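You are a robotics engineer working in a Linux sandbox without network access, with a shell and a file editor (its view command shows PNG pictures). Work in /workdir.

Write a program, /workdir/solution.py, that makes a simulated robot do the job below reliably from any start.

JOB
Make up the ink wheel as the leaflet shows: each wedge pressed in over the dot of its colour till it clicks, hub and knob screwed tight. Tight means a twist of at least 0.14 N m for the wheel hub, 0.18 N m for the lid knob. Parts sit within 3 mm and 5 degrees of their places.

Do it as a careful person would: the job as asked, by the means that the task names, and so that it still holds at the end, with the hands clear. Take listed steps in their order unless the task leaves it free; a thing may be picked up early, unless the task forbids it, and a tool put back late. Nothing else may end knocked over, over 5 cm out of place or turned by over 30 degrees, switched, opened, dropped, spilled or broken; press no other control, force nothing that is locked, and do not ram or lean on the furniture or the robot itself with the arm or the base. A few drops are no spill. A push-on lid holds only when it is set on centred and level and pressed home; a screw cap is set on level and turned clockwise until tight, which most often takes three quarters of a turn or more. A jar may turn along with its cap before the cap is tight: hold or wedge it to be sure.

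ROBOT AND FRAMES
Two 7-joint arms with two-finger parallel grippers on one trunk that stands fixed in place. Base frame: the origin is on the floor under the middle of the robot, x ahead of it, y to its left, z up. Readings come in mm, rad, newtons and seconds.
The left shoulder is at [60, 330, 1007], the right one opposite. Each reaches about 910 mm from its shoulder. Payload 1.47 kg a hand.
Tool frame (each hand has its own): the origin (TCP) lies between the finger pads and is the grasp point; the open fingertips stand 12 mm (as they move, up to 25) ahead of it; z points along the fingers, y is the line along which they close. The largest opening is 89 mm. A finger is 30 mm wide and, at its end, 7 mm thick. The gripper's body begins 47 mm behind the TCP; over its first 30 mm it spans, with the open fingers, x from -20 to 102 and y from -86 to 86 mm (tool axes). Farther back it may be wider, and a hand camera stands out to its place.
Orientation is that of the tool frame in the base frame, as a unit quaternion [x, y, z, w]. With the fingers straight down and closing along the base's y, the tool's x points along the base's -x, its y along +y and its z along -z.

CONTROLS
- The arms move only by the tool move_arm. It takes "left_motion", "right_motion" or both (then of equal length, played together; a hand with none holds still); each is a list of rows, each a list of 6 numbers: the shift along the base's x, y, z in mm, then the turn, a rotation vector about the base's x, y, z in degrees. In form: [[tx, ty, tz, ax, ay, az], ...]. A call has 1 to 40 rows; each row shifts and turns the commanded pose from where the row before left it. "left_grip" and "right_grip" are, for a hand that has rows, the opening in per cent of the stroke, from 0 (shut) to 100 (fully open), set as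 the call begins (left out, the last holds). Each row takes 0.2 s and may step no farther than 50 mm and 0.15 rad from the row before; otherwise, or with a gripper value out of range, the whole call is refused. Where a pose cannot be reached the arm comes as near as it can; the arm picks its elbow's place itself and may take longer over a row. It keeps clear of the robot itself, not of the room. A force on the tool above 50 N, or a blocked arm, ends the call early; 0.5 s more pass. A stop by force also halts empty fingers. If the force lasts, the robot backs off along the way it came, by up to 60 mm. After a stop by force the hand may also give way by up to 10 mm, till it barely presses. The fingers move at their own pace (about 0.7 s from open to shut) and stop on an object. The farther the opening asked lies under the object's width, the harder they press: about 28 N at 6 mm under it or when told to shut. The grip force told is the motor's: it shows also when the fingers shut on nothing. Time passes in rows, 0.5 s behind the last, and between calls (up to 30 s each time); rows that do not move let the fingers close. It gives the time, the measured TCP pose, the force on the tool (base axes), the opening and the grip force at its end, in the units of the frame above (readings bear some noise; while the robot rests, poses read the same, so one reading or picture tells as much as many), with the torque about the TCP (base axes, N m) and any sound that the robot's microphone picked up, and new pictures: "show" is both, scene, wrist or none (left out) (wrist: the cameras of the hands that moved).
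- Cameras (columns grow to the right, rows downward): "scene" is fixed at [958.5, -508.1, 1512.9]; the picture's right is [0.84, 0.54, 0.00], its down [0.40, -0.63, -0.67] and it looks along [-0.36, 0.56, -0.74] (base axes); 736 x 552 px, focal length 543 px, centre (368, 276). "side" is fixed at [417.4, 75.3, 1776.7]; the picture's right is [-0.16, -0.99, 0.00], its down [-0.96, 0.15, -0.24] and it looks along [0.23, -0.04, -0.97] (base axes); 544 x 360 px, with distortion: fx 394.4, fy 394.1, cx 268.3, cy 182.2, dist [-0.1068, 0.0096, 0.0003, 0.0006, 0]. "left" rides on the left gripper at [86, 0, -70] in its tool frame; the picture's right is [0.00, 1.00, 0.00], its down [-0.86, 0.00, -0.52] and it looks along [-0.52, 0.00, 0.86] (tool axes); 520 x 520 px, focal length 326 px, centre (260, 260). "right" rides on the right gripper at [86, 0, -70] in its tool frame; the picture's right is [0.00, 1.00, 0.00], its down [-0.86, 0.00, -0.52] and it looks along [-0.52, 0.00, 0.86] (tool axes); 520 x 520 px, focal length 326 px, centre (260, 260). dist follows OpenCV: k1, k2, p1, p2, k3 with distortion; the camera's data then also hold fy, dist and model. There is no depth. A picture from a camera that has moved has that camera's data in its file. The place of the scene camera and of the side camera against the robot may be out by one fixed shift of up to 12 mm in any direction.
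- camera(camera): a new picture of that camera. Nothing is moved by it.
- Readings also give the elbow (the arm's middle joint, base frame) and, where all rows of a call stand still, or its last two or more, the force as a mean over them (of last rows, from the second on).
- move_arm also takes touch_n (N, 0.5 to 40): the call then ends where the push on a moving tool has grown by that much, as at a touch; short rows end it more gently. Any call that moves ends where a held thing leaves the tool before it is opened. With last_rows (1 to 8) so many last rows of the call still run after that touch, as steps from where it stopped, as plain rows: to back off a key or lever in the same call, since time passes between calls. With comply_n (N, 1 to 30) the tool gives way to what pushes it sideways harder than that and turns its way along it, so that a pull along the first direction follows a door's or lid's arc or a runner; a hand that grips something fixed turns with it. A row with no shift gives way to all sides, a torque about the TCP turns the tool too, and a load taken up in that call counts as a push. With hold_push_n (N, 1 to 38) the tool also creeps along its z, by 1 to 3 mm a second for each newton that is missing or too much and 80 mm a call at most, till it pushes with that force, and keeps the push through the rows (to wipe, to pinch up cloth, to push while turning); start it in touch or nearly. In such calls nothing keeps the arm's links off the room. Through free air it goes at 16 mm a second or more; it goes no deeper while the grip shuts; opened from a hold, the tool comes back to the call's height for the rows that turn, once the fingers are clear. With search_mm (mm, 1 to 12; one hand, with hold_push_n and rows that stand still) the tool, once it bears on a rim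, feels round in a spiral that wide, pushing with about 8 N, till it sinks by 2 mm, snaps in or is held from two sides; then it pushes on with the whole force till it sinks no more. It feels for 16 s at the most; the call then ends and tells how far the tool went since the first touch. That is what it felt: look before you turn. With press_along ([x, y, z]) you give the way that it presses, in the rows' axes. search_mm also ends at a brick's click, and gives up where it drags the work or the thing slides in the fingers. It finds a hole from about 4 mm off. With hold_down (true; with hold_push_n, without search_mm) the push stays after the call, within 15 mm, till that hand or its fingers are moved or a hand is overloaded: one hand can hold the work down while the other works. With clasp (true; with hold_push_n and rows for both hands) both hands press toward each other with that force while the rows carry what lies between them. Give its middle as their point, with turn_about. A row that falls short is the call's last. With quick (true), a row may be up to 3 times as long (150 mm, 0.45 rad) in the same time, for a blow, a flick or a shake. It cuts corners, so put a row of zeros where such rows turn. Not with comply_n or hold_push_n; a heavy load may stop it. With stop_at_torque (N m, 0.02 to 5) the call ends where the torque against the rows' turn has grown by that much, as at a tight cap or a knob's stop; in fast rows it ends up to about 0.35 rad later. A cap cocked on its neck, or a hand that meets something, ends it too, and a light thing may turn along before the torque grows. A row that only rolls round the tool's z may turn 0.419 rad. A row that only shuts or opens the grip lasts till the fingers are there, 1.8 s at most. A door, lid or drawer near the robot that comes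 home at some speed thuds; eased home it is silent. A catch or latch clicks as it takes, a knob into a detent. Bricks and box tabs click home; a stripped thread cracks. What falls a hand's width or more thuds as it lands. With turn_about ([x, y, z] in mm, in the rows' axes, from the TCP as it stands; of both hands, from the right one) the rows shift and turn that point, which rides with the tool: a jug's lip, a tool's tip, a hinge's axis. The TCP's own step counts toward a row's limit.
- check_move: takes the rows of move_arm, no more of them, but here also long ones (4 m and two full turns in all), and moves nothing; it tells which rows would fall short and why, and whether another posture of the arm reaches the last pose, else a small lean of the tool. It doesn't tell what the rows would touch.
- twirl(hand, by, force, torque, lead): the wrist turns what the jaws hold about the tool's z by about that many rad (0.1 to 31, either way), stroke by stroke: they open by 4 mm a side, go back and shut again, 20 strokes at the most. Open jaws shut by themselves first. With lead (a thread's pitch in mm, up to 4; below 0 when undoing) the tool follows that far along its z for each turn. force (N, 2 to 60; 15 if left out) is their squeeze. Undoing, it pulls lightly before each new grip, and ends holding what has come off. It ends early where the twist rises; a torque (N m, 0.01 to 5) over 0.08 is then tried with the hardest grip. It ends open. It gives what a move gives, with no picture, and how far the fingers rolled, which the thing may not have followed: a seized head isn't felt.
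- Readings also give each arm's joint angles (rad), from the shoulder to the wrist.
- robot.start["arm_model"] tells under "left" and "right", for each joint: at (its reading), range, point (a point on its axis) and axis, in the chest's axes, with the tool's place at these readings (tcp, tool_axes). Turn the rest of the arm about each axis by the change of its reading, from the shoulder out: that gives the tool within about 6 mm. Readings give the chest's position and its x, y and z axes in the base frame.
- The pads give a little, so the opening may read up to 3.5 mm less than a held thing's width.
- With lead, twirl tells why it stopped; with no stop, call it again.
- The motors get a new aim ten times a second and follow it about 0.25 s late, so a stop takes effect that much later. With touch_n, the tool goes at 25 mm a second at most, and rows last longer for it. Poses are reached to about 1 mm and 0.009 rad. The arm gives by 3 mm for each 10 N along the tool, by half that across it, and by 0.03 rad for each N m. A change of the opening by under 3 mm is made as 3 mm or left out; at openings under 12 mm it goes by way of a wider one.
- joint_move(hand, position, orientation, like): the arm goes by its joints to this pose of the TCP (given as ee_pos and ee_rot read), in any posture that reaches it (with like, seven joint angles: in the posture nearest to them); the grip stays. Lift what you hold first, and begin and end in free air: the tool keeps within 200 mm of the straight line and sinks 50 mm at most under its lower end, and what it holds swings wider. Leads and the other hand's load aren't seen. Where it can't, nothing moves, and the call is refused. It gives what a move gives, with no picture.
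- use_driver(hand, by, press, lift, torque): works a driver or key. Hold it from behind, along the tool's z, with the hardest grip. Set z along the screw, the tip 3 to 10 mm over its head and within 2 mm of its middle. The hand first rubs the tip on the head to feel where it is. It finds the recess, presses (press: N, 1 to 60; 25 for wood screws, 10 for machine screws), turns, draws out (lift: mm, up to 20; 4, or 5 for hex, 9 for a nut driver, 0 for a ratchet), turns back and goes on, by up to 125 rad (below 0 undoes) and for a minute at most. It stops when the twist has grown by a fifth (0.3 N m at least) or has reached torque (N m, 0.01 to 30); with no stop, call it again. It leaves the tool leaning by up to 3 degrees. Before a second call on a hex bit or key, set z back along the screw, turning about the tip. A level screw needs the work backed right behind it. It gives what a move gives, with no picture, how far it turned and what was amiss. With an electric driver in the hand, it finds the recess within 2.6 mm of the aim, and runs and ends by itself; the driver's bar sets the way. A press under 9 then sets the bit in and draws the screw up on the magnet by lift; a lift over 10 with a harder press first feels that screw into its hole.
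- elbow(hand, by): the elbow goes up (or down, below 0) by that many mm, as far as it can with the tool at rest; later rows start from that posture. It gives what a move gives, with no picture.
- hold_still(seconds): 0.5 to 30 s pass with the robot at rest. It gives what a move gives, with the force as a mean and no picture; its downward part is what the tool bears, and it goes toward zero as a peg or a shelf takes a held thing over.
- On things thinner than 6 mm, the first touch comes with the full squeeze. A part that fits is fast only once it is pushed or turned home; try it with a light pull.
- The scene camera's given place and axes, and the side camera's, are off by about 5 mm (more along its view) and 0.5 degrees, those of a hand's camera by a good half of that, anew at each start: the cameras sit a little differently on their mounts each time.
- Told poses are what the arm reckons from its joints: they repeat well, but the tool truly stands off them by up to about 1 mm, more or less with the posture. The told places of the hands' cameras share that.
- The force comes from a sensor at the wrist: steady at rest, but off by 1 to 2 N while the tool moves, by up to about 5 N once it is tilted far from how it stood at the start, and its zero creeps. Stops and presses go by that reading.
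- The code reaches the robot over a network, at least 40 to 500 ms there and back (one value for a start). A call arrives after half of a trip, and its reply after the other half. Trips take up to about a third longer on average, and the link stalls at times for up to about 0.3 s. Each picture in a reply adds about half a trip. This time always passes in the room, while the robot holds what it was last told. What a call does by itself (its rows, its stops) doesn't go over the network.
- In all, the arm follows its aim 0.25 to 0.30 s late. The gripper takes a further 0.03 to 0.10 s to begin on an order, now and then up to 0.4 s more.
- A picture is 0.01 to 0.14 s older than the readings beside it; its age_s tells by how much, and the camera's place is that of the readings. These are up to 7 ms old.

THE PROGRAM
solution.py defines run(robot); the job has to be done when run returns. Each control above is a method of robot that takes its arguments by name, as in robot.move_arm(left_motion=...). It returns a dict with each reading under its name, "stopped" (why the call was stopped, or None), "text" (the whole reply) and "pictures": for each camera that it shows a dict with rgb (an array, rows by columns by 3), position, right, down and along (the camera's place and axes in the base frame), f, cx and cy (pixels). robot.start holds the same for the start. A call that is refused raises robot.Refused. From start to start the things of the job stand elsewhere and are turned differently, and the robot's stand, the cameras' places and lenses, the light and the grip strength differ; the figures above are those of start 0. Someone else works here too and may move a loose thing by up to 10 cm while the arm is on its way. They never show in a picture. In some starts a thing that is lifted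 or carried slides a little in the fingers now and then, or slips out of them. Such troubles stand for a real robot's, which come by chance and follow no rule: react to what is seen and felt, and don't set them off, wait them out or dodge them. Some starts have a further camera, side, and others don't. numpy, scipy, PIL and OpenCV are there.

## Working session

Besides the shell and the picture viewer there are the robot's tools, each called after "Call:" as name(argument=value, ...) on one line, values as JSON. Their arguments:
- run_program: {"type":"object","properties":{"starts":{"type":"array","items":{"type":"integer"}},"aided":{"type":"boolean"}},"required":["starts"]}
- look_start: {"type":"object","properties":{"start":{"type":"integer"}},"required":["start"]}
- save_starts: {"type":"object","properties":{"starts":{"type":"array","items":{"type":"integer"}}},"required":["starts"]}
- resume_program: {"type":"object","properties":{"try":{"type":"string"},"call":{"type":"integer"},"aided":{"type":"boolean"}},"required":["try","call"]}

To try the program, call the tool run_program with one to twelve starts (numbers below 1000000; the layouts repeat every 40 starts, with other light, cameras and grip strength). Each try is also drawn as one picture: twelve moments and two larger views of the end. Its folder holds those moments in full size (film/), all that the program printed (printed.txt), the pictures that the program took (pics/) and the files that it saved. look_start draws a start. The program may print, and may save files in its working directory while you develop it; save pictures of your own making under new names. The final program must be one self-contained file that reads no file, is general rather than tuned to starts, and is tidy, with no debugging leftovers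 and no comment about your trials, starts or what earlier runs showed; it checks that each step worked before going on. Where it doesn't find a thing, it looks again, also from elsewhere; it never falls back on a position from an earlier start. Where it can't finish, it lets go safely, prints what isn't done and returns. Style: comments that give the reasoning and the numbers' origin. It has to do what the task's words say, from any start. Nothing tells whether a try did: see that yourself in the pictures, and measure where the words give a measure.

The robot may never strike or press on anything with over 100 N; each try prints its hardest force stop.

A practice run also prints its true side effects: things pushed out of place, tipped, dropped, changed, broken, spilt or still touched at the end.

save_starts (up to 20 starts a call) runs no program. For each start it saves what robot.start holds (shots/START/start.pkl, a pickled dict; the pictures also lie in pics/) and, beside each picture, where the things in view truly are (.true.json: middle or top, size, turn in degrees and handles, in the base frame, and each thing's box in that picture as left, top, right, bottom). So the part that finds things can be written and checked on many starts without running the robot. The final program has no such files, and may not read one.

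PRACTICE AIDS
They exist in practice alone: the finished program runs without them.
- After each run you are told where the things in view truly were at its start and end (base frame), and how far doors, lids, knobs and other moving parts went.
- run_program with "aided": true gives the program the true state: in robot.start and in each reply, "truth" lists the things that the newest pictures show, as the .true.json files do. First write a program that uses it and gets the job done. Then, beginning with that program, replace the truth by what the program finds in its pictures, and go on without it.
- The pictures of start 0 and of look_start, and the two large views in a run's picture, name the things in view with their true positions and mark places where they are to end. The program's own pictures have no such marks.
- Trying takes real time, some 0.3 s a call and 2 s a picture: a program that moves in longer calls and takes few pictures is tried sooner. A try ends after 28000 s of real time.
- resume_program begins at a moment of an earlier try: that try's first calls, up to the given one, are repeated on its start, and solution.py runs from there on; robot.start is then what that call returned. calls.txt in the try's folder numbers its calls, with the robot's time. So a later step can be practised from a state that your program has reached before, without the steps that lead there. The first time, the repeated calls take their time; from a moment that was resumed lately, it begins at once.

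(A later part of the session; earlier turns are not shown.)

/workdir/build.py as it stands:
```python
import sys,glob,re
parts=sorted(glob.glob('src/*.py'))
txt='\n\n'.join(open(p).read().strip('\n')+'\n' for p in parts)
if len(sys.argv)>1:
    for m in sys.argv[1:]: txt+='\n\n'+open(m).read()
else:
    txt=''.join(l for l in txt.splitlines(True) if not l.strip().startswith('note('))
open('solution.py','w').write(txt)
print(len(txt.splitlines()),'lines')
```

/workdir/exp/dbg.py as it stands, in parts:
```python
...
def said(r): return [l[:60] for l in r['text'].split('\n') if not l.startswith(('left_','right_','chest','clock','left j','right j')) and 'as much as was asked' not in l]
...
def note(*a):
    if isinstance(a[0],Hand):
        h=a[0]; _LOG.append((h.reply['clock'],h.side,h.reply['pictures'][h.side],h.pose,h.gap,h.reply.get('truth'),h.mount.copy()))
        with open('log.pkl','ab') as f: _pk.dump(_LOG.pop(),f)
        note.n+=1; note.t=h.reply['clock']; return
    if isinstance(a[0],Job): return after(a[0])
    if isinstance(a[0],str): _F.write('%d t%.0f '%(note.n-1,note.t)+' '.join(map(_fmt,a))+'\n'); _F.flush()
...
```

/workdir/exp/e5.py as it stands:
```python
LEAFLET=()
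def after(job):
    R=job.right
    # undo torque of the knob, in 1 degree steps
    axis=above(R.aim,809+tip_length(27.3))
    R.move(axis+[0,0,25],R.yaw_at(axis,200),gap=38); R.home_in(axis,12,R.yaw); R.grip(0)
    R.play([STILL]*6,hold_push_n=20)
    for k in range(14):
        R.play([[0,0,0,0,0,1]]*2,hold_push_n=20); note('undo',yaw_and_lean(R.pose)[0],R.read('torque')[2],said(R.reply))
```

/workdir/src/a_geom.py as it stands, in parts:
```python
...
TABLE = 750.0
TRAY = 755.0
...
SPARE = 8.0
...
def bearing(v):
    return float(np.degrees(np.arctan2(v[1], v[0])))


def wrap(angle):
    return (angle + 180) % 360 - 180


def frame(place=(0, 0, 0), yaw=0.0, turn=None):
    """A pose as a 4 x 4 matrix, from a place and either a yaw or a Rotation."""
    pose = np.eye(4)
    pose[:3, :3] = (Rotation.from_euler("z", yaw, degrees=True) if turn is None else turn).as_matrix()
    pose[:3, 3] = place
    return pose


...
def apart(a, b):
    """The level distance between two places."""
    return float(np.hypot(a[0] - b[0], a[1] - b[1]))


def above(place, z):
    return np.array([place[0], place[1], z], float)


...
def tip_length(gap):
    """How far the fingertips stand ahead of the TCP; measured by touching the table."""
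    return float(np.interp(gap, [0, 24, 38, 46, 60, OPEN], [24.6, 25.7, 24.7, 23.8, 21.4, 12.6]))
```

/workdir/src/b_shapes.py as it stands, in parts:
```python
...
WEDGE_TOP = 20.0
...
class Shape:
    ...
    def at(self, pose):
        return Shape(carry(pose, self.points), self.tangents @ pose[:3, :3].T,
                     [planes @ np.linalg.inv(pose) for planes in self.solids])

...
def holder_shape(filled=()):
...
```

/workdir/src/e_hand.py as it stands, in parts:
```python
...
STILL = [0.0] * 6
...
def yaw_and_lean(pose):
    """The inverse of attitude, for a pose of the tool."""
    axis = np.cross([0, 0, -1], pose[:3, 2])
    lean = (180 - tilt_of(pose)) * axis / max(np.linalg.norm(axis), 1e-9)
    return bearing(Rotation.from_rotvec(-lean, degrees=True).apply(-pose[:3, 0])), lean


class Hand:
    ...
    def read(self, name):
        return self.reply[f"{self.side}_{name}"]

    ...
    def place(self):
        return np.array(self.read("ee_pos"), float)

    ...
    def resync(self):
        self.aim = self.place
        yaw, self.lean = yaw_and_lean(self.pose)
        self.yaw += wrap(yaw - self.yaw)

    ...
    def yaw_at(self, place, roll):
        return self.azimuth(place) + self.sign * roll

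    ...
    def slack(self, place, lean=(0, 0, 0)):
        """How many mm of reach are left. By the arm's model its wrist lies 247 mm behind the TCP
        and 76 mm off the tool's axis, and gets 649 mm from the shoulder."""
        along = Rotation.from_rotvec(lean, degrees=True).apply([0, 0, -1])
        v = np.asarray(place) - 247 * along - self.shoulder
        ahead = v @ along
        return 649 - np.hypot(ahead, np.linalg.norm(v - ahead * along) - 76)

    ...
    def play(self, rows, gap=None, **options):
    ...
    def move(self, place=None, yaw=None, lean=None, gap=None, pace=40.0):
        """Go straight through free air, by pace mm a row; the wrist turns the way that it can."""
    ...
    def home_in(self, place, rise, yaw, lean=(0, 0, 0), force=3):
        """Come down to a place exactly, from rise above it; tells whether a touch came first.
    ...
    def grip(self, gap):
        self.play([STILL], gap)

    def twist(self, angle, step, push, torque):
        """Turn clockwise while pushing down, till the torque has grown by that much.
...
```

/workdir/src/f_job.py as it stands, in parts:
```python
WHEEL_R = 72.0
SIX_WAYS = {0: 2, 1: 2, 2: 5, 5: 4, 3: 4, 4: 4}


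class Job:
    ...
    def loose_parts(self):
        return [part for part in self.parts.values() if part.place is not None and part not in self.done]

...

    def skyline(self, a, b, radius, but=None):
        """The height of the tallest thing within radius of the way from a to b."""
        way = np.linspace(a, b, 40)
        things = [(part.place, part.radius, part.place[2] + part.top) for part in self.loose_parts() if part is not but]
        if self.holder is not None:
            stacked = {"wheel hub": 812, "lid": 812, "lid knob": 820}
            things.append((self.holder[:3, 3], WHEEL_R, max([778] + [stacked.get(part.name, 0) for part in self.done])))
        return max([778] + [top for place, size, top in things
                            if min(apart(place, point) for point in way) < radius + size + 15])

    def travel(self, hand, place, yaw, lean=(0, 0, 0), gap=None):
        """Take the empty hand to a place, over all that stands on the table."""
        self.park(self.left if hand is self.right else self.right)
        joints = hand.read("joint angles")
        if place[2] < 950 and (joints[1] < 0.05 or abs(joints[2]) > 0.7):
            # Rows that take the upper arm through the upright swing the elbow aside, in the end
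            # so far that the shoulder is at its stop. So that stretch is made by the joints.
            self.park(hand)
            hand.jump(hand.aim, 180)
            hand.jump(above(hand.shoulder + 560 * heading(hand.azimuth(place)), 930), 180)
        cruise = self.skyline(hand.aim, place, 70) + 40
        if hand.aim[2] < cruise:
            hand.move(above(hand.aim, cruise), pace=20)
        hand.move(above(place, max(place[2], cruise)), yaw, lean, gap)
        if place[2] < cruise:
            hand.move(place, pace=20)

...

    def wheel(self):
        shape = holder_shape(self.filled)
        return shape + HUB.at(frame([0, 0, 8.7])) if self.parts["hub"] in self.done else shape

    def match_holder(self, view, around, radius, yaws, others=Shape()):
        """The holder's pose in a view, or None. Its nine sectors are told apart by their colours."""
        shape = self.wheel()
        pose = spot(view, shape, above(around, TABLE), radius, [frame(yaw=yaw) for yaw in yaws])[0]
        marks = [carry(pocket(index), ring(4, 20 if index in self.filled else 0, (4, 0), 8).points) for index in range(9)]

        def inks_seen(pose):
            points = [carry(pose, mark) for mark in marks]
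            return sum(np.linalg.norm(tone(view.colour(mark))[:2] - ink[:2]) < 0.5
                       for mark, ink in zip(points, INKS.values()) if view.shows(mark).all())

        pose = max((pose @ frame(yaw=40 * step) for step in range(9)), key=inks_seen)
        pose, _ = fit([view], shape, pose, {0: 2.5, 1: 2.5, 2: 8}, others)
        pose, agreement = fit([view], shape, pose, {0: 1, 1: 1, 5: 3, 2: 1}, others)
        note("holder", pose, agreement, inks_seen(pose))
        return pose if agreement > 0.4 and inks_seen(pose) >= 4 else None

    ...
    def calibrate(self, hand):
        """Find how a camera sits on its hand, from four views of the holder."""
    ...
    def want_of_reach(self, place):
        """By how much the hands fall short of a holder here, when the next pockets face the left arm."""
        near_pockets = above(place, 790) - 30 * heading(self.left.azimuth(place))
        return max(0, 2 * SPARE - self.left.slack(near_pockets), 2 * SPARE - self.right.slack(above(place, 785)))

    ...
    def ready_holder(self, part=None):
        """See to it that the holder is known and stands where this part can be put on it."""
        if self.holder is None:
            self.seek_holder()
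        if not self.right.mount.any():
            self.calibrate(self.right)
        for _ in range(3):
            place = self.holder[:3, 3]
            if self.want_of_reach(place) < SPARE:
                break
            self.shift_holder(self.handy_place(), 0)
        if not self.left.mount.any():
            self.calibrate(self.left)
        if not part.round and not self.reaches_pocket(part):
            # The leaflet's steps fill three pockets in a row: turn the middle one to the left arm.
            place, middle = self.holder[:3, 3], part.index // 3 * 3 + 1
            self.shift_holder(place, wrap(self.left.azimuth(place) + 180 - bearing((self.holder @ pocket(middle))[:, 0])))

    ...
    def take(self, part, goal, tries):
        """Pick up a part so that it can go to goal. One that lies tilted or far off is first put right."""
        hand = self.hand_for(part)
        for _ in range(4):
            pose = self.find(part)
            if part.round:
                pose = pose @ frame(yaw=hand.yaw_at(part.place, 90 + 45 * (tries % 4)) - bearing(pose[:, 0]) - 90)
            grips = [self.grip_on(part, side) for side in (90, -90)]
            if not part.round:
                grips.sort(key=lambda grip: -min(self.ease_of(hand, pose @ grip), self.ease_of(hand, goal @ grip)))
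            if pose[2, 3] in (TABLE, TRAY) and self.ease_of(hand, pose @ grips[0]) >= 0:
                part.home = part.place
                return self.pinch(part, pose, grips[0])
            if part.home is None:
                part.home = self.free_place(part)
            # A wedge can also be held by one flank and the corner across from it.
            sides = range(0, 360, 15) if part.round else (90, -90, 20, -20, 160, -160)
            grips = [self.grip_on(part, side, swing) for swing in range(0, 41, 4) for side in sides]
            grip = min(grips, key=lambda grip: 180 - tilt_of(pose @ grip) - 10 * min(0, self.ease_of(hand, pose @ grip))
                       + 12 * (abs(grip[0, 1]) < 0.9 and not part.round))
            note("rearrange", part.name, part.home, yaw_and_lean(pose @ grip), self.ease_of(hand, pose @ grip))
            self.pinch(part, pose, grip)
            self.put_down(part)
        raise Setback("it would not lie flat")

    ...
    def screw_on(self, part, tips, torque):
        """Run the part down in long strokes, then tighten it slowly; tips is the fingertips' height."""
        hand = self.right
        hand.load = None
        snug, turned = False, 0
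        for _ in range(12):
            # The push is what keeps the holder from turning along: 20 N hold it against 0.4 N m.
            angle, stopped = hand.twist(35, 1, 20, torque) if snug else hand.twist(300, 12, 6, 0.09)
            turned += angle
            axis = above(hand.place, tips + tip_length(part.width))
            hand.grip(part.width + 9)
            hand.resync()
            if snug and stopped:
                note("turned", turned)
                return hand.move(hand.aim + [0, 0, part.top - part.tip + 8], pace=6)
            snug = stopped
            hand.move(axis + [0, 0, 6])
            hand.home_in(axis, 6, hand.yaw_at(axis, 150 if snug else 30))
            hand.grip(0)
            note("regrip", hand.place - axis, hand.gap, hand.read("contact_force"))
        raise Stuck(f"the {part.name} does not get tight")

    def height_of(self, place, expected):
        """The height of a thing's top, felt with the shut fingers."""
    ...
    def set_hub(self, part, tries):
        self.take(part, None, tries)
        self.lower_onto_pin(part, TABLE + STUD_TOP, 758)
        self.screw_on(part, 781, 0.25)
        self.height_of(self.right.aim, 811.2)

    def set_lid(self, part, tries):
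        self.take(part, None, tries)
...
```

```bash
cd /workdir && cat runs/018_start6/notes.txt | cut -c1-220
```

```text
1 t28 stock []
1 t28 fell short right [ 620.    0. 1000.] [-0.6  1.6  1.1] 84.69 210.50 [0.365, 0.454, 0.283, 1.421, -0.305, 1.084, 0.719]
2 t36 holder [636.31  -8.09 749.1  175.66] 0.70 9
3 t44 holder [637.13  -8.4  749.54 175.7 ] 0.84 9
4 t50 holder [636.64  -8.34 749.78 175.62] 0.83 9
5 t55 holder [636.99  -8.31 749.16 175.66] 0.82 9
6 t61 holder [637.3   -8.11 749.5  175.63] 0.83 8
6 t61 holder [637.03  -8.19 750.03 175.49] 0.84 9
6 t61 holder [636.95  -8.27 749.98 175.44] 0.84 9
6 t61 holder [637.12  -8.38 749.98 175.43] 0.83 9
6 t61 holder [637.16  -8.3  749.99 175.42] 0.82 8
6 t61 mount right [-0.61  0.73 -0.41  0.19  0.14  0.29] [0.22 0.19 0.05]
6 t61 jump left [ 400.  400. 1000.] [-0.5  0.3  0.2] [-0.197, -0.44, -0.007, 2.368, -0.003, 1.211, 0.0] []
6 t61 jump left [553.36  65.43 930.  ] [-0.66 -0.93 -1.2 ] [0.499, 0.33, -0.005, 1.726, -0.002, 1.086, 0.005] []
7 t79 holder [636.19 -10.17 748.86 175.36] 0.85 6
8 t86 holder [641.01  -6.69 748.86 175.35] 0.84 8
9 t90 holder [640.7   -6.65 748.91 175.37] 0.83 9
10 t96 holder [635.62  -4.3  748.7  175.36] 0.85 8
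10 t96 holder [637.55  -7.11 750.02 175.49] 0.85 6
10 t96 holder [637.59  -6.97 750.03 175.48] 0.84 8
10 t96 holder [637.45  -7.07 750.07 175.49] 0.83 9
10 t96 holder [637.61  -7.   749.87 175.49] 0.85 8
10 t96 mount left [ 1.9   2.96  0.41  0.02  0.06 -0.11] [0.15 0.14 0.19]
10 t96 jump right [ 400. -400. 1000.] [-0.4  0.2 -0.2] [-0.204, -0.44, 0.0, 2.37, 0.002, 1.211, 0.002] []
10 t96 jump right [ 610.3  -227.28  930.  ] [-0.3  -1.12 -0.2 ] [0.175, 0.33, 0.009, 1.723, -0.002, 1.091, 0.003] []
12 t121 inspect wheel hub 0.64 [ 627.43 -180.57  753.96   -0.  ] 0.14 0.64 0.64
12 t121 off [ 1.29  0.56 -0.19]
12 t121 pinch wheel hub 22.00 [ 0.19 -0.48  0.39 -0.46]
14 t153 in hand wheel hub -0.31 0.54 true [-1.01 -0.41 -0.5 ] tilt 0
15 t159 in hand wheel hub -0.43 0.48 true [-1.23  0.79 -0.3 ] tilt 0
15 t159 holder [636.91  -8.3  750.14 175.47] 0.81 5
15 t159 off [ 0.56  0.79 -0.2 ]
15 t159 lowered wheel hub 0 0 [ 0.16  0.19 -5.8 ] 762.80
15 t159 twist 300 by 299.65 [637.3  -8.3 806.3] F [-0.8, 0.1, 5.5] T 0.03 False 22.00 []
15 t159 fell short right [637.3   -8.3  812.59] [-0.9   0.1  -4.09] 61.60 329.63 [0.796, 0.883, -0.442, 1.271, 0.389, 1.077, 2.412]
15 t159 off [-1.4  -0.3  -0.59]
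15 t159 regrip [-0.3   0.1  -0.29] 22.00 [-0.4, -0.2, 0.3]
15 t159 twist 300 by 299.79 [638.5  -8.  805. ] F [-1.7, -1.2, 4.9] T 0.02 False 22.00 []
15 t159 fell short right [638.5   -8.   812.59] [-1.2  -0.3  -3.99] 59.91 329.76 [0.787, 0.88, -0.424, 1.269, 0.363, 1.07, 2.433]
15 t159 off [-1.1  -0.4  -0.09]
15 t159 regrip [ 0.1   0.5  -0.59] 21.50 [-0.4, 0.3, 0.3]
15 t159 twist 300 by 300.17 [639.8  -7.2 805. ] F [-1.6, -0.3, 6.2] T 0.02 False 21.50 []
15 t159 fell short right [639.8   -7.2  812.59] [-1.2  -0.6  -5.49] 58.88 330.18 [0.771, 0.881, -0.405, 1.264, 0.358, 1.066, 2.438]
15 t159 off [-0.8  -0.5  -1.99]
15 t159 off [-0.7  -0.2  -1.59]
15 t159 regrip [ 0.2   0.1  -0.99] 22.00 [-0.3, 0.2, 0.2]
15 t159 twist 300 by 163.92 [641.3  -6.9 804.6] F [-0.4, 0.0, 0.4] T 0.02 True 21.50 ['stopped in row 20 (right hand): the torque grew by the amoun']
15 t159 off [-0.2   0.7   0.31]
15 t159 regrip [0.1  0.   0.31] 21.50 [-0.3, 0.1, 0.3]
15 t159 twist 35 by 18.82 [645.2  -4.8 805.7] F [-0.7, -0.5, 0.2] T -0.01 True 21.50 ['stopped in row 26 (right hand): the torque grew by the amoun']
15 t159 turned 1082.35
15 t159 felt 811.20 811.00
17 t306 inspect lid 0.59 [ 577.26 -327.25  754.2    -0.  ] 0.59 0.58 0.58
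17 t306 pinch lid 29.30 [-0.27  0.67 -0.1  -0.01]
19 t322 in hand lid -0.41 0.23 true [-1.21 -0.06  0.51] tilt 0
20 t331 in hand lid -0.02 0.34 true [-0.72  1.06 -0.1 ] tilt 0
20 t331 holder [644.97  -3.79 750.2  100.34] 0.65 2
20 t331 PRINT lid: the holder is not where it was; trying again
20 t331 fell short right [ 577.33 -326.87  834.4 ] [-0.83 -2.03  1.  ] 201.25 270.35 [0.295, 0.332, -0.309, 2.037, 0.141, 0.782, 1.478]
21 t351 holder [667.89 176.37 747.55  -7.35] 0.16 2
22 t354 holder [668.12 174.3  756.63  31.33] 0.18 1
22 t354 fell short right [ 620.  150. 1000.] [-1.6 -1.8 -0.5] -3.92 220.59 [0.709, 1.059, 0.288, 0.4, -0.447, 1.51, 0.813]
23 t362 holder [601.77 270.47 762.14  39.57] 0.15 2
23 t362 fell short right [ 620. -180. 1000.] [1.6 1.6 0.5] 155.98 194.99 [0.049, 0.183, 0.26, 1.801, -0.159, 0.927, 0.38]
24 t368 holder [ 627.45 -285.03  749.97  177.86] 0.59 5
26 t378 jump right [ 400. -400. 1000.] [-0.3  0.2 -0.3] [-0.202, -0.442, 0.0, 2.372, 0.0, 1.21, 0.0] []
26 t378 jump right [ 618.05 -285.77  930.  ] [0.45 0.77 0.2 ] [0.07, 0.333, 0.01, 1.717, -0.002, 1.094, 0.002] []
27 t388 holder [ 627.4  -284.84  750.15  177.86] 0.75 6
27 t388 fell short right [ 627.4  -284.84  811.38] [ 8.2   0.14 27.12] 152.95 180.00 [0.07, 0.478, 0.01, 1.792, -0.005, 0.836, 0.003]
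27 t388 PRINT lid: the fingers did not get down beside the stud; trying again
27 t388 fell short right [ 635.6 -284.7  852. ] [ 0.4  0.1 -2.9] 148.30 180.03 [0.07, 0.461, 0.01, 1.784, -0.005, 0.86, 0.003]
29 t405 jump right [ 400. -400. 1000.] [-0.2  0.  -0.3] [-0.209, -0.44, 0.005, 2.37, 0.002, 1.211, 0.002] []
29 t405 jump right [ 618.04 -285.58  930.  ] [-0.14 -1.62  0.1 ] [0.061, 0.33, 0.017, 1.724, -0.009, 1.089, 0.007] []
30 t416 holder [ 636.61 -284.19  750.    177.6 ] 0.76 6
30 t416 fell short right [ 636.61 -284.19  811.38] [ 8.49  2.19 27.02] 143.76 180.00 [0.066, 0.51, 0.019, 1.74, -0.014, 0.86, 0.009]
30 t416 PRINT lid: the fingers did not get down beside the stud; trying again
30 t416 fell short right [ 645.1 -282.   852. ] [ 1.2 -0.1 -2.9] 137.73 179.99 [0.066, 0.494, 0.019, 1.73, -0.016, 0.887, 0.01]
32 t434 jump right [ 400. -400. 1000.] [-0.4  0.1 -0.5] [-0.206, -0.438, 0.002, 2.37, 0.003, 1.211, -0.002] []
32 t434 jump right [ 618.04 -285.66  930.  ] [0.66 0.96 0.5 ] [0.065, 0.335, 0.017, 1.712, -0.005, 1.1, 0.009] []
33 t444 holder [ 645.68 -283.42  749.98  177.65] 0.76 5
33 t444 fell short right [ 645.68 -283.42  811.38] [ 7.42  0.12 27.23] 134.71 180.00 [0.063, 0.534, 0.017, 1.702, -0.009, 0.873, 0.0]
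33 t444 PRINT lid: the fingers did not get down beside the stud; trying again
33 t444 fell short right [ 653.1 -283.3  852. ] [ 0.8  0.1 -2.5] 130.01 179.69 [0.063, 0.513, 0.017, 1.698, -0.009, 0.894, 0.0]
35 t461 jump right [ 400. -400. 1000.] [1.1 0.7 0.3] [-0.194, -0.436, -0.007, 2.365, -0.002, 1.211, 0.002] []
35 t461 jump right [ 618.04 -285.62  930.  ] [0.66 1.12 0.4 ] [0.072, 0.332, 0.01, 1.721, -0.005, 1.089, 0.007] []
36 t472 holder [ 654.85 -282.41  750.23  177.54] 0.76 5
36 t472 fell short right [ 654.85 -282.41  811.38] [ 6.75  0.41 27.12] 125.53 180.00 [0.07, 0.564, 0.01, 1.653, -0.007, 0.897, 0.005]
36 t472 PRINT lid: the fingers did not get down beside the stud; trying again
36 t472 fell short right [ 661.6 -282.   850. ] [ 0.9 -0.5 -2.3] 121.37 180.09 [0.07, 0.55, 0.01, 1.646, -0.007, 0.915, 0.005]
38 t492 jump right [ 400. -400. 1000.] [0.2 0.2 0.2] [-0.206, -0.436, 0.002, 2.367, 0.002, 1.213, 0.002] []
38 t492 jump right [ 618.02 -285.35  930.  ] [ 0.98  1.15 -0.5 ] [0.068, 0.333, 0.017, 1.721, -0.009, 1.087, 0.012] []
39 t503 holder [ 663.11 -281.51  749.97  177.54] 0.74 5
39 t503 fell short right [ 663.11 -281.51  811.38] [ 4.49 -0.19 27.23] 117.26 180.00 [0.061, 0.586, 0.019, 1.616, -0.007, 0.915, -0.005]
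39 t503 PRINT lid: the fingers did not get down beside the stud; trying again
39 t503 fell short right [ 667.6 -281.7  850. ] [ 1.1  0.  -2.3] 114.44 179.50 [0.063, 0.576, 0.019, 1.6, -0.007, 0.942, -0.005]
42 t526 holder [ 669.03 -282.35  749.94  177.57] 0.75 5
42 t526 fell short right [ 669.03 -282.35  811.38] [ 7.37 -0.05 27.23] 111.45 180.00 [0.049, 0.611, 0.035, 1.578, -0.026, 0.923, 0.014]
42 t526 PRINT lid: the fingers did not get down beside the stud; trying again
42 t526 fell short right [ 676.4 -282.4  850. ] [ 1.2  0.1 -2.7] 107.85 179.94 [0.049, 0.597, 0.035, 1.569, -0.026, 0.942, 0.014]
45 t549 holder [ 677.27 -281.88  749.93  177.81] 0.74 5
45 t549 fell short right [ 677.27 -281.88  811.38] [ 7.63  0.48 27.23] 103.24 180.00 [0.037, 0.641, 0.052, 1.529, -0.038, 0.942, 0.021]
45 t549 PRINT lid: the fingers did not get down beside the stud; trying again
45 t549 PRINT stopped: the lid would not go in place
45 t549 fell short right [ 684.9  -281.4   859.46] [ 1.5  -0.1  -2.86] 96.80 200.00 [0.091, 0.616, -0.014, 1.513, 0.005, 0.979, 0.346]
45 t549 undo 166.33 -0.01 []
45 t549 undo 168.64 -0.01 []
45 t549 undo 170.36 0.00 []
45 t549 undo 172.09 -0.01 []
45 t549 undo 174.73 -0.01 []
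45 t549 undo 176.45 -0.01 []
45 t549 undo 178.62 -0.02 []
45 t549 undo -179.54 -0.01 []
45 t549 undo -177.71 -0.01 []
45 t549 undo -175.64 -0.01 []
45 t549 undo -173.46 -0.02 []
45 t549 undo -171.74 -0.01 []
45 t549 undo -169.56 -0.01 []
45 t549 undo -167.71 -0.02 []
45 t549 fell short right [ 684.9 -281.4  870. ] [ -0.7   0.6 -13.1] 87.16 199.96 [0.012, 0.637, 0.084, 1.47, -0.049, 1.038, -0.11]
```

View /workdir/runs/018_start6/film.png

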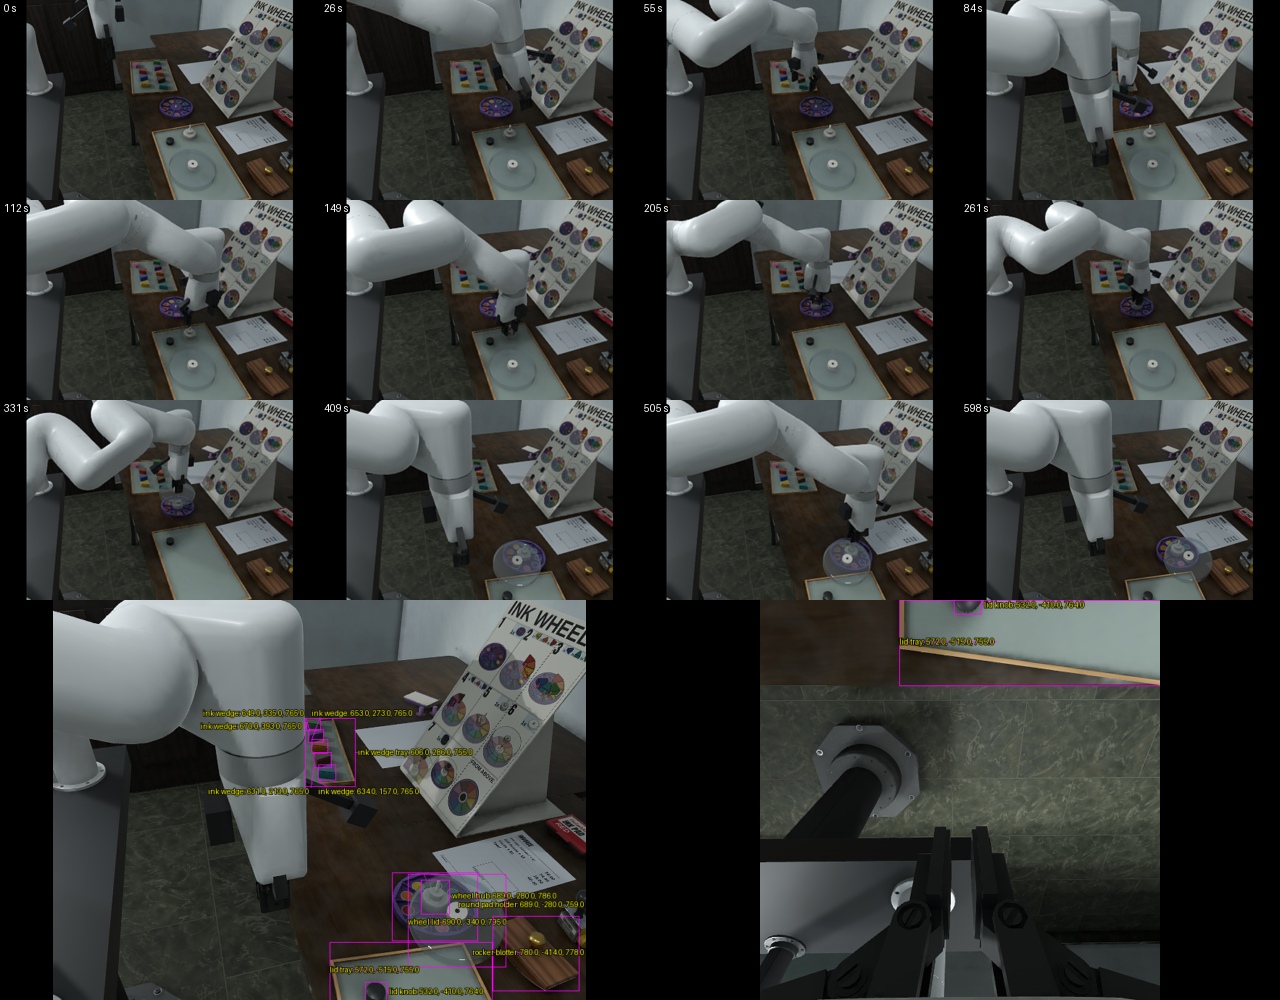

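```bash
cd /workdir && python3 - <<'E'
p='src/f_job.py'; s=open(p).read()
old=s[s.index("    def skyline("):s.index("    def travel(")]
new='''    def wheel_top(self):
        return TABLE + max(WEDGE_TOP + 8, self.wheel().points[:, 2].max())

    def skyline(self, a, b, radius, but=None):
        """The height of the tallest thing within radius of the way from a to b."""
        way = np.linspace(a, b, 40)
        things = [(part.place, part.radius, part.place[2] + part.top) for part in self.loose_parts() if part is not but]
        # A holder that is lost may stand anywhere.
        things.append((a if self.holder is None else self.holder[:3, 3], WHEEL_R, self.wheel_top()))
        return max([TRAY + WEDGE_TOP + 3] + [top for place, size, top in things
                                             if min(apart(place, point) for point in way) < radius + size + 15])

'''
s=s.replace(old,new)
old=s[s.index("    def wheel("):s.index("    def match_holder(")]
new='''    def wheel(self):
        """The holder with all that has been put on it."""
        return sum((part.shape.at(frame([0, 0, SEATS[part.name]])) for part in self.done if part.round),
                   holder_shape(self.filled))

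'''
s=s.replace(old,new)
s=s.replace("WHEEL_R = 72.0\n",'WHEEL_R = 72.0\nSEATS = {"wheel hub": 8.7, "lid": 16.0, "lid knob": 51.0}\n')
s=s.replace("        return pose if agreement > 0.4 and inks_seen(pose) >= 4 else None",
"        return pose if agreement > 0.4 and (inks_seen(pose) >= 4 or self.parts[\"hub\"] in self.done) else None")
s=s.replace('''        return max(0, 2 * SPARE - self.left.slack(near_pockets), 2 * SPARE - self.right.slack(above(place, 785)))''',
'''        left = 2 * SPARE - self.left.slack(near_pockets) if len(self.filled) < len(LEAFLET) else 0
        return max(0, left, 2 * SPARE - self.right.slack(above(place, 785)))''')
s=s.replace("        if not self.left.mount.any():\n            self.calibrate(self.left)\n        if not part.round and not","        if part.round:\n            return\n        if not self.left.mount.any():\n            self.calibrate(self.left)\n        if not")
s=s.replace("hand.twist(300, 12, 6, 0.09)","hand.twist(300, 10, 9, 0.09)")
s=s.replace("            hand.move(axis + [0, 0, 6])\n","            hand.move(axis + [0, 0, 10])\n")
s=s.replace('''        self.height_of(self.right.aim, 811.2)
''','''        self.height_of(self.right.aim, 811.2)
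        self.holder = frame(above(self.right.aim, TABLE), bearing(self.holder[:, 0]))
''')
open(p,'w').write(s)
E
python3 build.py exp/dbg.py exp/e5.py
```

```text
1242 lines
```

Call:
run_program(starts=[6], aided=true)

```text
start 6: the program ran to its end; ended at 595 s after 228 calls; force stops 0; side effects: none; picture: runs/019_start6/film.png
truly, at the start (base frame, mm): round pad holder middle [638.0, -8.0, 759.0], turned 85.0 degrees; ink wedge middle [568.0, 319.0, 765.0], turned -103.0 degrees; ink wedge middle [653.0, 273.0, 765.0], turned -58.0 degrees; ink wedge middle [551.0, 196.0, 765.0], turned -13.0 degrees; ink wedge middle [670.0, 393.0, 765.0], turned 17.0 degrees; ink wedge middle [634.0, 157.0, 765.0], turned 62.0 degrees; ink wedge middle [555.0, 262.0, 765.0], turned -73.0 degrees; ink wedge middle [649.0, 335.0, 765.0], turned -43.0 degrees; ink wedge middle [553.0, 398.0, 765.0], turned -80.0 degrees; ink wedge middle [631.0, 213.0, 765.0], turned 47.0 degrees; wheel lid middle [579.0, -327.0, 773.0], turned 164.0 degrees; wheel hub middle [629.0, -180.0, 781.0], turned -93.0 degrees; lid knob middle [550.0, -194.0, 764.0], turned -82.0 degrees; ink wedge tray middle [606.0, 286.0, 755.0], turned -98.0 degrees; lid tray middle [602.0, -295.0, 755.0], turned -91.0 degrees
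truly, at the end (base frame, mm): round pad holder middle [667.0, 9.0, 759.0], turned 89.0 degrees; ink wedge middle [568.0, 319.0, 765.0], turned -103.0 degrees; ink wedge middle [653.0, 273.0, 765.0], turned -58.0 degrees; ink wedge middle [551.0, 196.0, 765.0], turned -13.0 degrees; ink wedge middle [670.0, 393.0, 765.0], turned 17.0 degrees; ink wedge middle [634.0, 157.0, 765.0], turned 62.0 degrees; ink wedge middle [555.0, 262.0, 765.0], turned -73.0 degrees; ink wedge middle [649.0, 335.0, 765.0], turned -43.0 degrees; ink wedge middle [553.0, 398.0, 765.0], turned -80.0 degrees; ink wedge middle [631.0, 213.0, 765.0], turned 47.0 degrees; wheel lid middle [667.0, 9.0, 783.0], turned -105.0 degrees; wheel hub middle [667.0, 9.0, 786.0], turned -9.0 degrees; lid knob middle [667.0, 9.0, 810.0], turned -27.0 degrees; lid tray middle [602.0, -295.0, 755.0], turned -91.0 degrees; ink wedge tray middle [606.0, 286.0, 755.0], turned -98.0 degrees; rocker blotter middle [780.0, -415.0, 778.0], turned -84.0 degrees
```

```bash
cd /workdir; cat runs/019_start6/notes.txt | cut -c1-180 | sed -n '14,200p'
```

```text
8 t75 inspect wheel hub 0.64 [ 627.43 -180.5   754.37    0.  ] 0.05 0.65 0.65
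8 t75 pinch wheel hub 22.00 [-0.35  0.09 -0.41  0.05]
10 t91 in hand wheel hub -0.29 0.28 true [-0.73 -0.35  0.6 ] tilt 0
11 t98 in hand wheel hub -0.18 0.52 true [-0.78  0.56  0.41] tilt 0
11 t98 holder [637.07  -8.36 750.11 175.61] 0.82 6
11 t98 lowered wheel hub 0 0 [ 0.34 -0.14 -5.8 ] 762.80
11 t98 twist 300 by 299.54 [639.   -7.9 806.6] F [-2.3, -1.3, 9.0] T 0.03 False 22.00 []
11 t98 fell short right [639.    -7.9  816.59] [-1.1  -1.1  -6.79] 60.58 329.49 [0.721, 0.859, -0.323, 1.272, 0.279, 1.056, 2.475]
11 t98 off [-1.6  -1.1   0.61]
11 t98 regrip [0.2  0.5  0.51] 22.00 [-0.2, -0.1, 0.1]
11 t98 twist 300 by 299.75 [641.   -6.4 805.5] F [-0.8, -0.1, 9.0] T 0.01 False 22.00 []
11 t98 fell short right [641.    -6.4  816.59] [-1.9  -1.1  -7.59] 59.63 329.77 [0.742, 0.869, -0.354, 1.267, 0.307, 1.056, 2.459]
11 t98 fell short right [641.    -6.4  812.59] [-2.   -1.2   0.31] 57.45 30.00 [0.136, 0.929, 0.593, 1.239, -0.517, 1.127, -2.361]
11 t98 off [-2.1  -1.2  -0.49]
11 t98 off [0.8  0.1  0.11]
11 t98 off [-0.6   0.4  -0.49]
11 t98 off [ 0.7  -0.2  -0.19]
11 t98 regrip [-0.5  -0.2   0.41] 21.50 [-0.4, 0.1, 0.3]
11 t98 twist 300 by 300.03 [642.1  -6.3 805.8] F [-1.4, -1.0, 8.7] T 0.02 False 21.50 []
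11 t98 fell short right [642.1   -6.3  816.59] [-1.3   0.1  -7.49] 59.12 329.99 [0.745, 0.885, -0.368, 1.241, 0.321, 1.075, 2.457]
11 t98 off [-1.6   0.1   0.71]
11 t98 regrip [ 0.   -0.3   0.61] 21.50 [-0.5, 0.1, 0.4]
11 t98 twist 300 by 168.51 [644.5  -6.2 806.7] F [-0.9, -0.6, 0.7] T 0.01 True 21.50 ['stopped in row 23 (right hand): the torque grew by the amoun']
11 t98 regrip [ 0.    0.7  -0.19] 22.00 [-0.4, 0.0, 0.2]
11 t98 twist 35 by 13.59 [648.4  -3.4 805.3] F [-1.5, -0.9, 1.7] T -0.01 True 21.50 ['stopped in row 20 (right hand): the torque grew by the amoun']
11 t98 turned 1081.41
11 t98 felt 811.20 811.10
13 t247 inspect lid 0.59 [ 577.38 -327.35  754.35    0.  ] 0.39 0.57 0.57
13 t247 off [ 0.65 -1.3   0.5 ]
13 t247 pinch lid 29.30 [0.09 0.15 0.   0.15]
15 t268 in hand lid -0.86 0.29 true [-0.57 -0.19  0.5 ] tilt 0
16 t276 in hand lid -0.37 0.34 true [-1.11  0.51  0.8 ] tilt 0
16 t276 holder [647.5   -3.34 750.3   97.29] 0.64 1
16 t276 lowered lid 0 0 [  0.56  -0.66 -22.6 ] 765.90
17 t298 fell short right [ 537.14 -150.85  843.  ] [-0.74 -2.05 -0.1 ] 207.30 275.06 [0.372, 0.286, -0.016, 2.059, 0.005, 0.796, 1.653]
18 t307 inspect lid knob 0.57 [ 549.51 -194.06  754.13   -0.04] 2.28 0.60 0.57
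18 t307 off [ 1.41  0.49 -0.46]
18 t307 pinch lid knob 27.50 [-0.1  -0.43  0.86  0.38]
20 t329 in hand lid knob -0.06 0.41 true [-1.23 -0.07 -0.  ] tilt 0
21 t335 in hand lid knob 0.03 0.21 true [-0.9   1.39 -0.8 ] tilt 0
21 t335 holder [647.6   -3.21 750.23  97.31] 0.61 1
21 t335 lowered lid knob 0 0 [-0.07 -0.5  -6.3 ] 805.00
21 t335 twist 300 by 300.25 [648.7  -3.5 834.3] F [-1.7, -1.2, 9.8] T 0.02 False 27.50 []
21 t335 fell short right [648.7   -3.5  844.46] [-1.    0.4  -7.06] 47.25 330.18 [0.73, 0.885, -0.368, 1.154, 0.305, 1.161, 2.478]
21 t335 off [-1.6  -0.2   0.44]
21 t335 regrip [0.4  0.4  0.54] 27.50 [-0.5, 0.4, 0.8]
21 t335 twist 300 by 299.83 [650.5  -2.2 834. ] F [-2.8, -0.9, 8.8] T 0.02 False 27.50 []
21 t335 fell short right [650.5   -2.2  844.46] [-1.4  -0.7  -7.26] 45.06 329.85 [0.726, 0.89, -0.368, 1.145, 0.312, 1.162, 2.468]
21 t335 fell short right [650.5   -2.2  840.46] [-1.6  -1.5   0.34] 44.08 30.00 [0.182, 0.916, 0.552, 1.154, -0.468, 1.187, -2.396]
21 t335 off [-1.7  -1.3  -0.26]
21 t335 regrip [0.3  0.3  0.24] 27.50 [-0.6, -0.1, 0.6]
21 t335 twist 300 by 299.69 [652.2  -0.7 833.3] F [-1.4, 0.6, 8.8] T 0.01 False 27.30 []
21 t335 fell short right [652.2   -0.7  844.46] [-1.2  -1.1  -7.86] 44.41 329.74 [0.73, 0.897, -0.374, 1.136, 0.312, 1.162, 2.468]
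21 t335 fell short right [652.2   -0.7  840.46] [-1.8  -1.4   0.24] 41.88 30.00 [0.194, 0.93, 0.546, 1.124, -0.463, 1.206, -2.403]
21 t335 off [-1.5  -1.3  -0.46]
21 t335 regrip [0.5  0.   0.24] 27.30 [-0.6, 0.1, 0.6]
21 t335 twist 300 by 299.74 [653.7   0.9 833.3] F [-2.1, 0.0, 9.2] T 0.02 False 27.30 []
21 t335 fell short right [653.7    0.9  844.46] [-1.3  -1.9  -7.36] 41.32 329.79 [0.723, 0.901, -0.368, 1.126, 0.319, 1.166, 2.464]
21 t335 off [-1.   -1.6   0.14]
21 t335 regrip [-0.5   0.2   0.54] 27.30 [-0.3, 0.0, 0.1]
21 t335 twist 300 by 229.69 [655.4   1.4 833.8] F [-0.4, 0.1, 0.6] T -0.03 True 27.30 ['stopped in row 29 (right hand): the torque grew by the amoun']
21 t335 regrip [0.1  0.4  0.04] 28.10 [-0.9, 0.4, 0.3]
21 t335 twist 35 by 34.72 [659.9   3.5 825.5] F [-1.3, 0.2, 19.4] T 0.11 False 27.30 []
21 t335 fell short right [659.9    3.5  844.46] [ -4.1   -1.6  -17.66] 37.97 184.69 [0.466, 0.901, 0.072, 1.108, -0.061, 1.131, 0.112]
21 t335 off [-0.7  -0.5   0.14]
21 t335 off [0.   0.9  0.44]
21 t335 off [ 0.8  -0.3   0.14]
21 t335 regrip [-0.2   0.    0.04] 27.30 [-0.5, -0.5, 0.4]
21 t335 twist 300 by 1.13 [660.3   4.5 834.5] F [-0.8, -0.3, 0.7] T -0.01 True 27.30 ['stopped in row 6 (right hand): the torque grew by the amount']
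21 t335 regrip [ 0.3   0.2  -0.36] 27.30 [-0.7, -0.1, 0.3]
21 t335 twist 35 by 33.35 [664.6   6.3 825. ] F [-1.6, 0.0, 0.4] T -0.03 True 28.10 ['stopped in row 39 (right hand): the torque grew by the amoun']
21 t335 turned 1498.40
21 t335 felt 818 817.50
21 t335 off [0.7  0.1  0.04]
21 t335 undo -169.09 -0.19 []
21 t335 undo -167.14 -0.23 []
21 t335 undo -165.18 -0.22 []
21 t335 undo -163.32 -0.21 []
21 t335 undo -161.24 -0.23 []
21 t335 undo -159.27 -0.22 []
21 t335 undo -157.16 -0.19 []
21 t335 undo -155.04 -0.18 []
21 t335 undo -153.04 -0.14 []
21 t335 undo -151.18 -0.14 []
21 t335 undo -148.79 -0.12 []
21 t335 undo -147.01 -0.09 []
21 t335 undo -145.09 -0.10 []
21 t335 undo -143.02 -0.19 []
21 t335 fell short right [664.6   6.2 870. ] [  0.    0.3 -27.7] 23.31 200.00 [0.45, 0.946, 0.11, 0.986, -0.096, 1.215, -0.103]
```

```bash
cd /workdir
cat > exp/e6.py <<'E'
LEAFLET=()
_screw=Job.screw_on
def yaws(R):
    R.play([STILL],show='wrist')
    return ' '.join('%s %d'%(t['name'][-4:],t['yaw']) for t in R.reply['truth'] if t['name'] in('round pad holder','wheel hub','wheel lid','lid knob'))
def screw(self,part,tips,torque):
    if part.name=='wheel hub': return _screw(self,part,tips,torque)
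    R=self.right; R.load=None; centre=R.place
    def regrip(tips,roll):
        axis=above(R.place,tips+tip_length(part.width)); R.grip(part.width+9); R.resync()
        R.move(axis+[0,0,10]); R.home_in(axis,6,R.yaw_at(axis,roll)); R.grip(0); R.move(above(centre,axis[2]))
    for k in range(8):
        a,st=R.twist(300,10,9,0.09)
        if st: break
        regrip(806,30)
    for push,tips in ((9,805),(12,805),(15,805),(18,805)):
        regrip(tips,120); note('push',push,yaws(R),R.read('grip_force'))
        R.play([STILL]*6,hold_push_n=push); note('  held',R.place,R.read('contact_force'))
        y0=yaw_and_lean(R.pose)[0]
        for k in range(14):
            R.play([[0,0,0,0,0,-1]]*4,hold_push_n=push); note('   ',wrap(y0-yaw_and_lean(R.pose)[0]),'T',R.read('torque')[2],'z',R.place[2],R.gap,R.read('contact_force')[2],said(R.reply))
            if R.read('torque')[2]>0.4 or R.place[2]<827.5: break
        note('  after',yaws(R)); R.resync()
    R.grip(36); R.resync(); R.move(R.aim+[0,0,30])
Job.screw_on=screw
E
python3 build.py exp/dbg.py exp/e6.py
```

```text
1258 lines
```

Call:
run_program(starts=[6], aided=true)

```text
start 6: the program ran to its end; ended at 672 s after 272 calls; force stops 0; side effects: none; picture: runs/020_start6/film.png
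truly, at the start (base frame, mm): round pad holder middle [638.0, -8.0, 759.0], turned 85.0 degrees; ink wedge middle [568.0, 319.0, 765.0], turned -103.0 degrees; ink wedge middle [653.0, 273.0, 765.0], turned -58.0 degrees; ink wedge middle [551.0, 196.0, 765.0], turned -13.0 degrees; ink wedge middle [670.0, 393.0, 765.0], turned 17.0 degrees; ink wedge middle [634.0, 157.0, 765.0], turned 62.0 degrees; ink wedge middle [555.0, 262.0, 765.0], turned -73.0 degrees; ink wedge middle [649.0, 335.0, 765.0], turned -43.0 degrees; ink wedge middle [553.0, 398.0, 765.0], turned -80.0 degrees; ink wedge middle [631.0, 213.0, 765.0], turned 47.0 degrees; wheel lid middle [579.0, -327.0, 773.0], turned 164.0 degrees; wheel hub middle [629.0, -180.0, 781.0], turned -93.0 degrees; lid knob middle [550.0, -194.0, 764.0], turned -82.0 degrees; ink wedge tray middle [606.0, 286.0, 755.0], turned -98.0 degrees; lid tray middle [602.0, -295.0, 755.0], turned -91.0 degrees
truly, at the end (base frame, mm): round pad holder middle [649.0, 1.0, 759.0], turned 13.0 degrees; ink wedge middle [568.0, 319.0, 765.0], turned -103.0 degrees; ink wedge middle [653.0, 273.0, 765.0], turned -58.0 degrees; ink wedge middle [551.0, 196.0, 765.0], turned -13.0 degrees; ink wedge middle [670.0, 393.0, 765.0], turned 17.0 degrees; ink wedge middle [634.0, 157.0, 765.0], turned 62.0 degrees; ink wedge middle [555.0, 262.0, 765.0], turned -73.0 degrees; ink wedge middle [649.0, 335.0, 765.0], turned -43.0 degrees; ink wedge middle [553.0, 398.0, 765.0], turned -80.0 degrees; ink wedge middle [631.0, 213.0, 765.0], turned 47.0 degrees; wheel lid middle [649.0, 2.0, 783.0], turned 171.0 degrees; wheel hub middle [649.0, 1.0, 786.0], turned -41.0 degrees; lid knob middle [649.0, 1.0, 810.0], turned -107.0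 degrees; lid tray middle [602.0, -295.0, 755.0], turned -91.0 degrees; ink wedge tray middle [606.0, 286.0, 755.0], turned -98.0 degrees; rocker blotter middle [780.0, -415.0, 778.0], turned -84.0 degrees
wheel hub: the fingers did not close on it; trying again
```

```bash
cd /workdir; sed -n '/lowered lid knob/,$p' runs/020_start6/notes.txt | grep -v -e 'fell short' -e ' off ' | cut -c1-150
```

```text
23 t380 lowered lid knob 0 0 [-0.49 -0.03 -6.4 ] 804.90
23 t380 twist 300 by 299.68 [648.5  -0.5 834.9] F [-1.3, -1.4, 8.7] T 0.02 False 27.50 []
23 t380 twist 300 by 299.90 [648.1  -1.4 830.7] F [-1.4, -0.6, 8.6] T 0.01 False 27.50 []
23 t380 twist 300 by 299.85 [647.7  -0.7 830. ] F [-2.3, -1.3, 9.5] T 0.02 False 27.30 []
23 t380 twist 300 by 300.18 [648.2  -0.6 831. ] F [-2.8, -1.3, 9.0] T 0.02 False 27.30 []
23 t380 twist 300 by 228.42 [647.5  -0.1 831. ] F [-0.7, -1.1, 0.5] T -0.02 True 27.30 ['stopped in row 29 (right hand): the torque grew by the amoun'
23 t380 push 9 lder 91  lid -106  hub 43 knob -2 28.30
23 t380   held [647.6  -0.8 830.7] [-3.3, -1.5, 9.0]
23 t380     3.65 T 0.13 z 830.60 28.10 8.00 []
23 t380     7.30 T 0.14 z 830.70 28.10 7.70 []
23 t380     11.37 T 0.17 z 830.60 28.10 8.70 []
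23 t380     15.54 T 0.19 z 830.60 28.10 9.00 []
23 t380     19.39 T 0.21 z 830.60 28.10 9.40 []
23 t380     23.43 T 0.21 z 830.60 28.10 9.90 []
23 t380     27.34 T 0.20 z 830.60 28.10 9.50 []
23 t380     31.39 T 0.18 z 830.50 28.10 8.20 []
23 t380     35.54 T 0.16 z 830.50 28.10 10.00 []
23 t380     39.49 T 0.19 z 830.40 28.10 9.40 []
23 t380     43.38 T 0.19 z 830.30 28.10 10.00 []
23 t380     47.66 T 0.18 z 830.20 28.10 9.50 []
23 t380     51.69 T 0.16 z 830.10 28.10 8.30 []
23 t380     55.67 T 0.16 z 829.80 28.10 8.90 []
23 t380   after lder 56  lid -141  hub 8 knob -52
23 t380 push 12 lder 56  lid -141  hub 8 knob -52 27.70
23 t380   held [647.3   0.1 831.2] [-3.6, -1.9, 11.6]
23 t380     3.65 T 0.10 z 830.70 27.30 10.60 []
23 t380     7.38 T 0.19 z 830.30 26.70 10.20 []
23 t380     11.53 T 0.22 z 830.10 27.30 11.40 []
23 t380     15.29 T 0.22 z 830.00 27.30 11.00 []
23 t380     19.39 T 0.23 z 829.90 27.30 12.30 []
23 t380     23.59 T 0.21 z 829.90 27.30 13.10 []
23 t380     27.50 T 0.23 z 830.10 27.30 12.00 []
23 t380     31.70 T 0.18 z 830.10 27.30 11.40 []
23 t380     35.29 T 0.20 z 830.00 27.30 12.30 []
23 t380     39.50 T 0.22 z 830.00 27.30 10.80 []
23 t380     43.14 T 0.24 z 830.00 27.30 12.40 []
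23 t380     47.35 T 0.24 z 829.60 27.30 12.30 []
23 t380     51.49 T 0.20 z 829.50 27.30 10.60 []
23 t380     55.36 T 0.28 z 829.40 27.30 12.50 []
23 t380   after lder 18  lid 176  hub -35 knob -99
23 t380 push 15 lder 18  lid 176  hub -35 knob -99 28.30
23 t380   held [649.    0.4 830.6] [-4.0, -2.5, 15.3]
23 t380     3.16 T 0.28 z 830.30 27.50 13.30 []
23 t380     7.22 T 0.22 z 829.60 28.10 14.20 []
23 t380     11.44 T 0.20 z 828.80 28.10 13.50 []
23 t380     15.61 T 0.17 z 828.00 28.10 13.40 []
23 t380     19.46 T 0.12 z 827.00 27.50 13.30 []
23 t380   after lder 15  lid 173  hub -38 knob -103
23 t380 push 18 lder 15  lid 173  hub -38 knob -103 28.00
23 t380   held [647.9   0.3 830.7] [-4.2, -2.6, 18.6]
23 t380     3.08 T 0.28 z 830.40 27.30 17.20 []
23 t380     7.05 T 0.22 z 829.30 27.50 16.80 []
23 t380     11.53 T 0.20 z 828.00 28.10 16.60 []
23 t380     15.13 T 0.17 z 826.80 28.10 16.30 []
23 t380   after lder 13  lid 170  hub -41 knob -107
23 t380 felt 818 817.80
```

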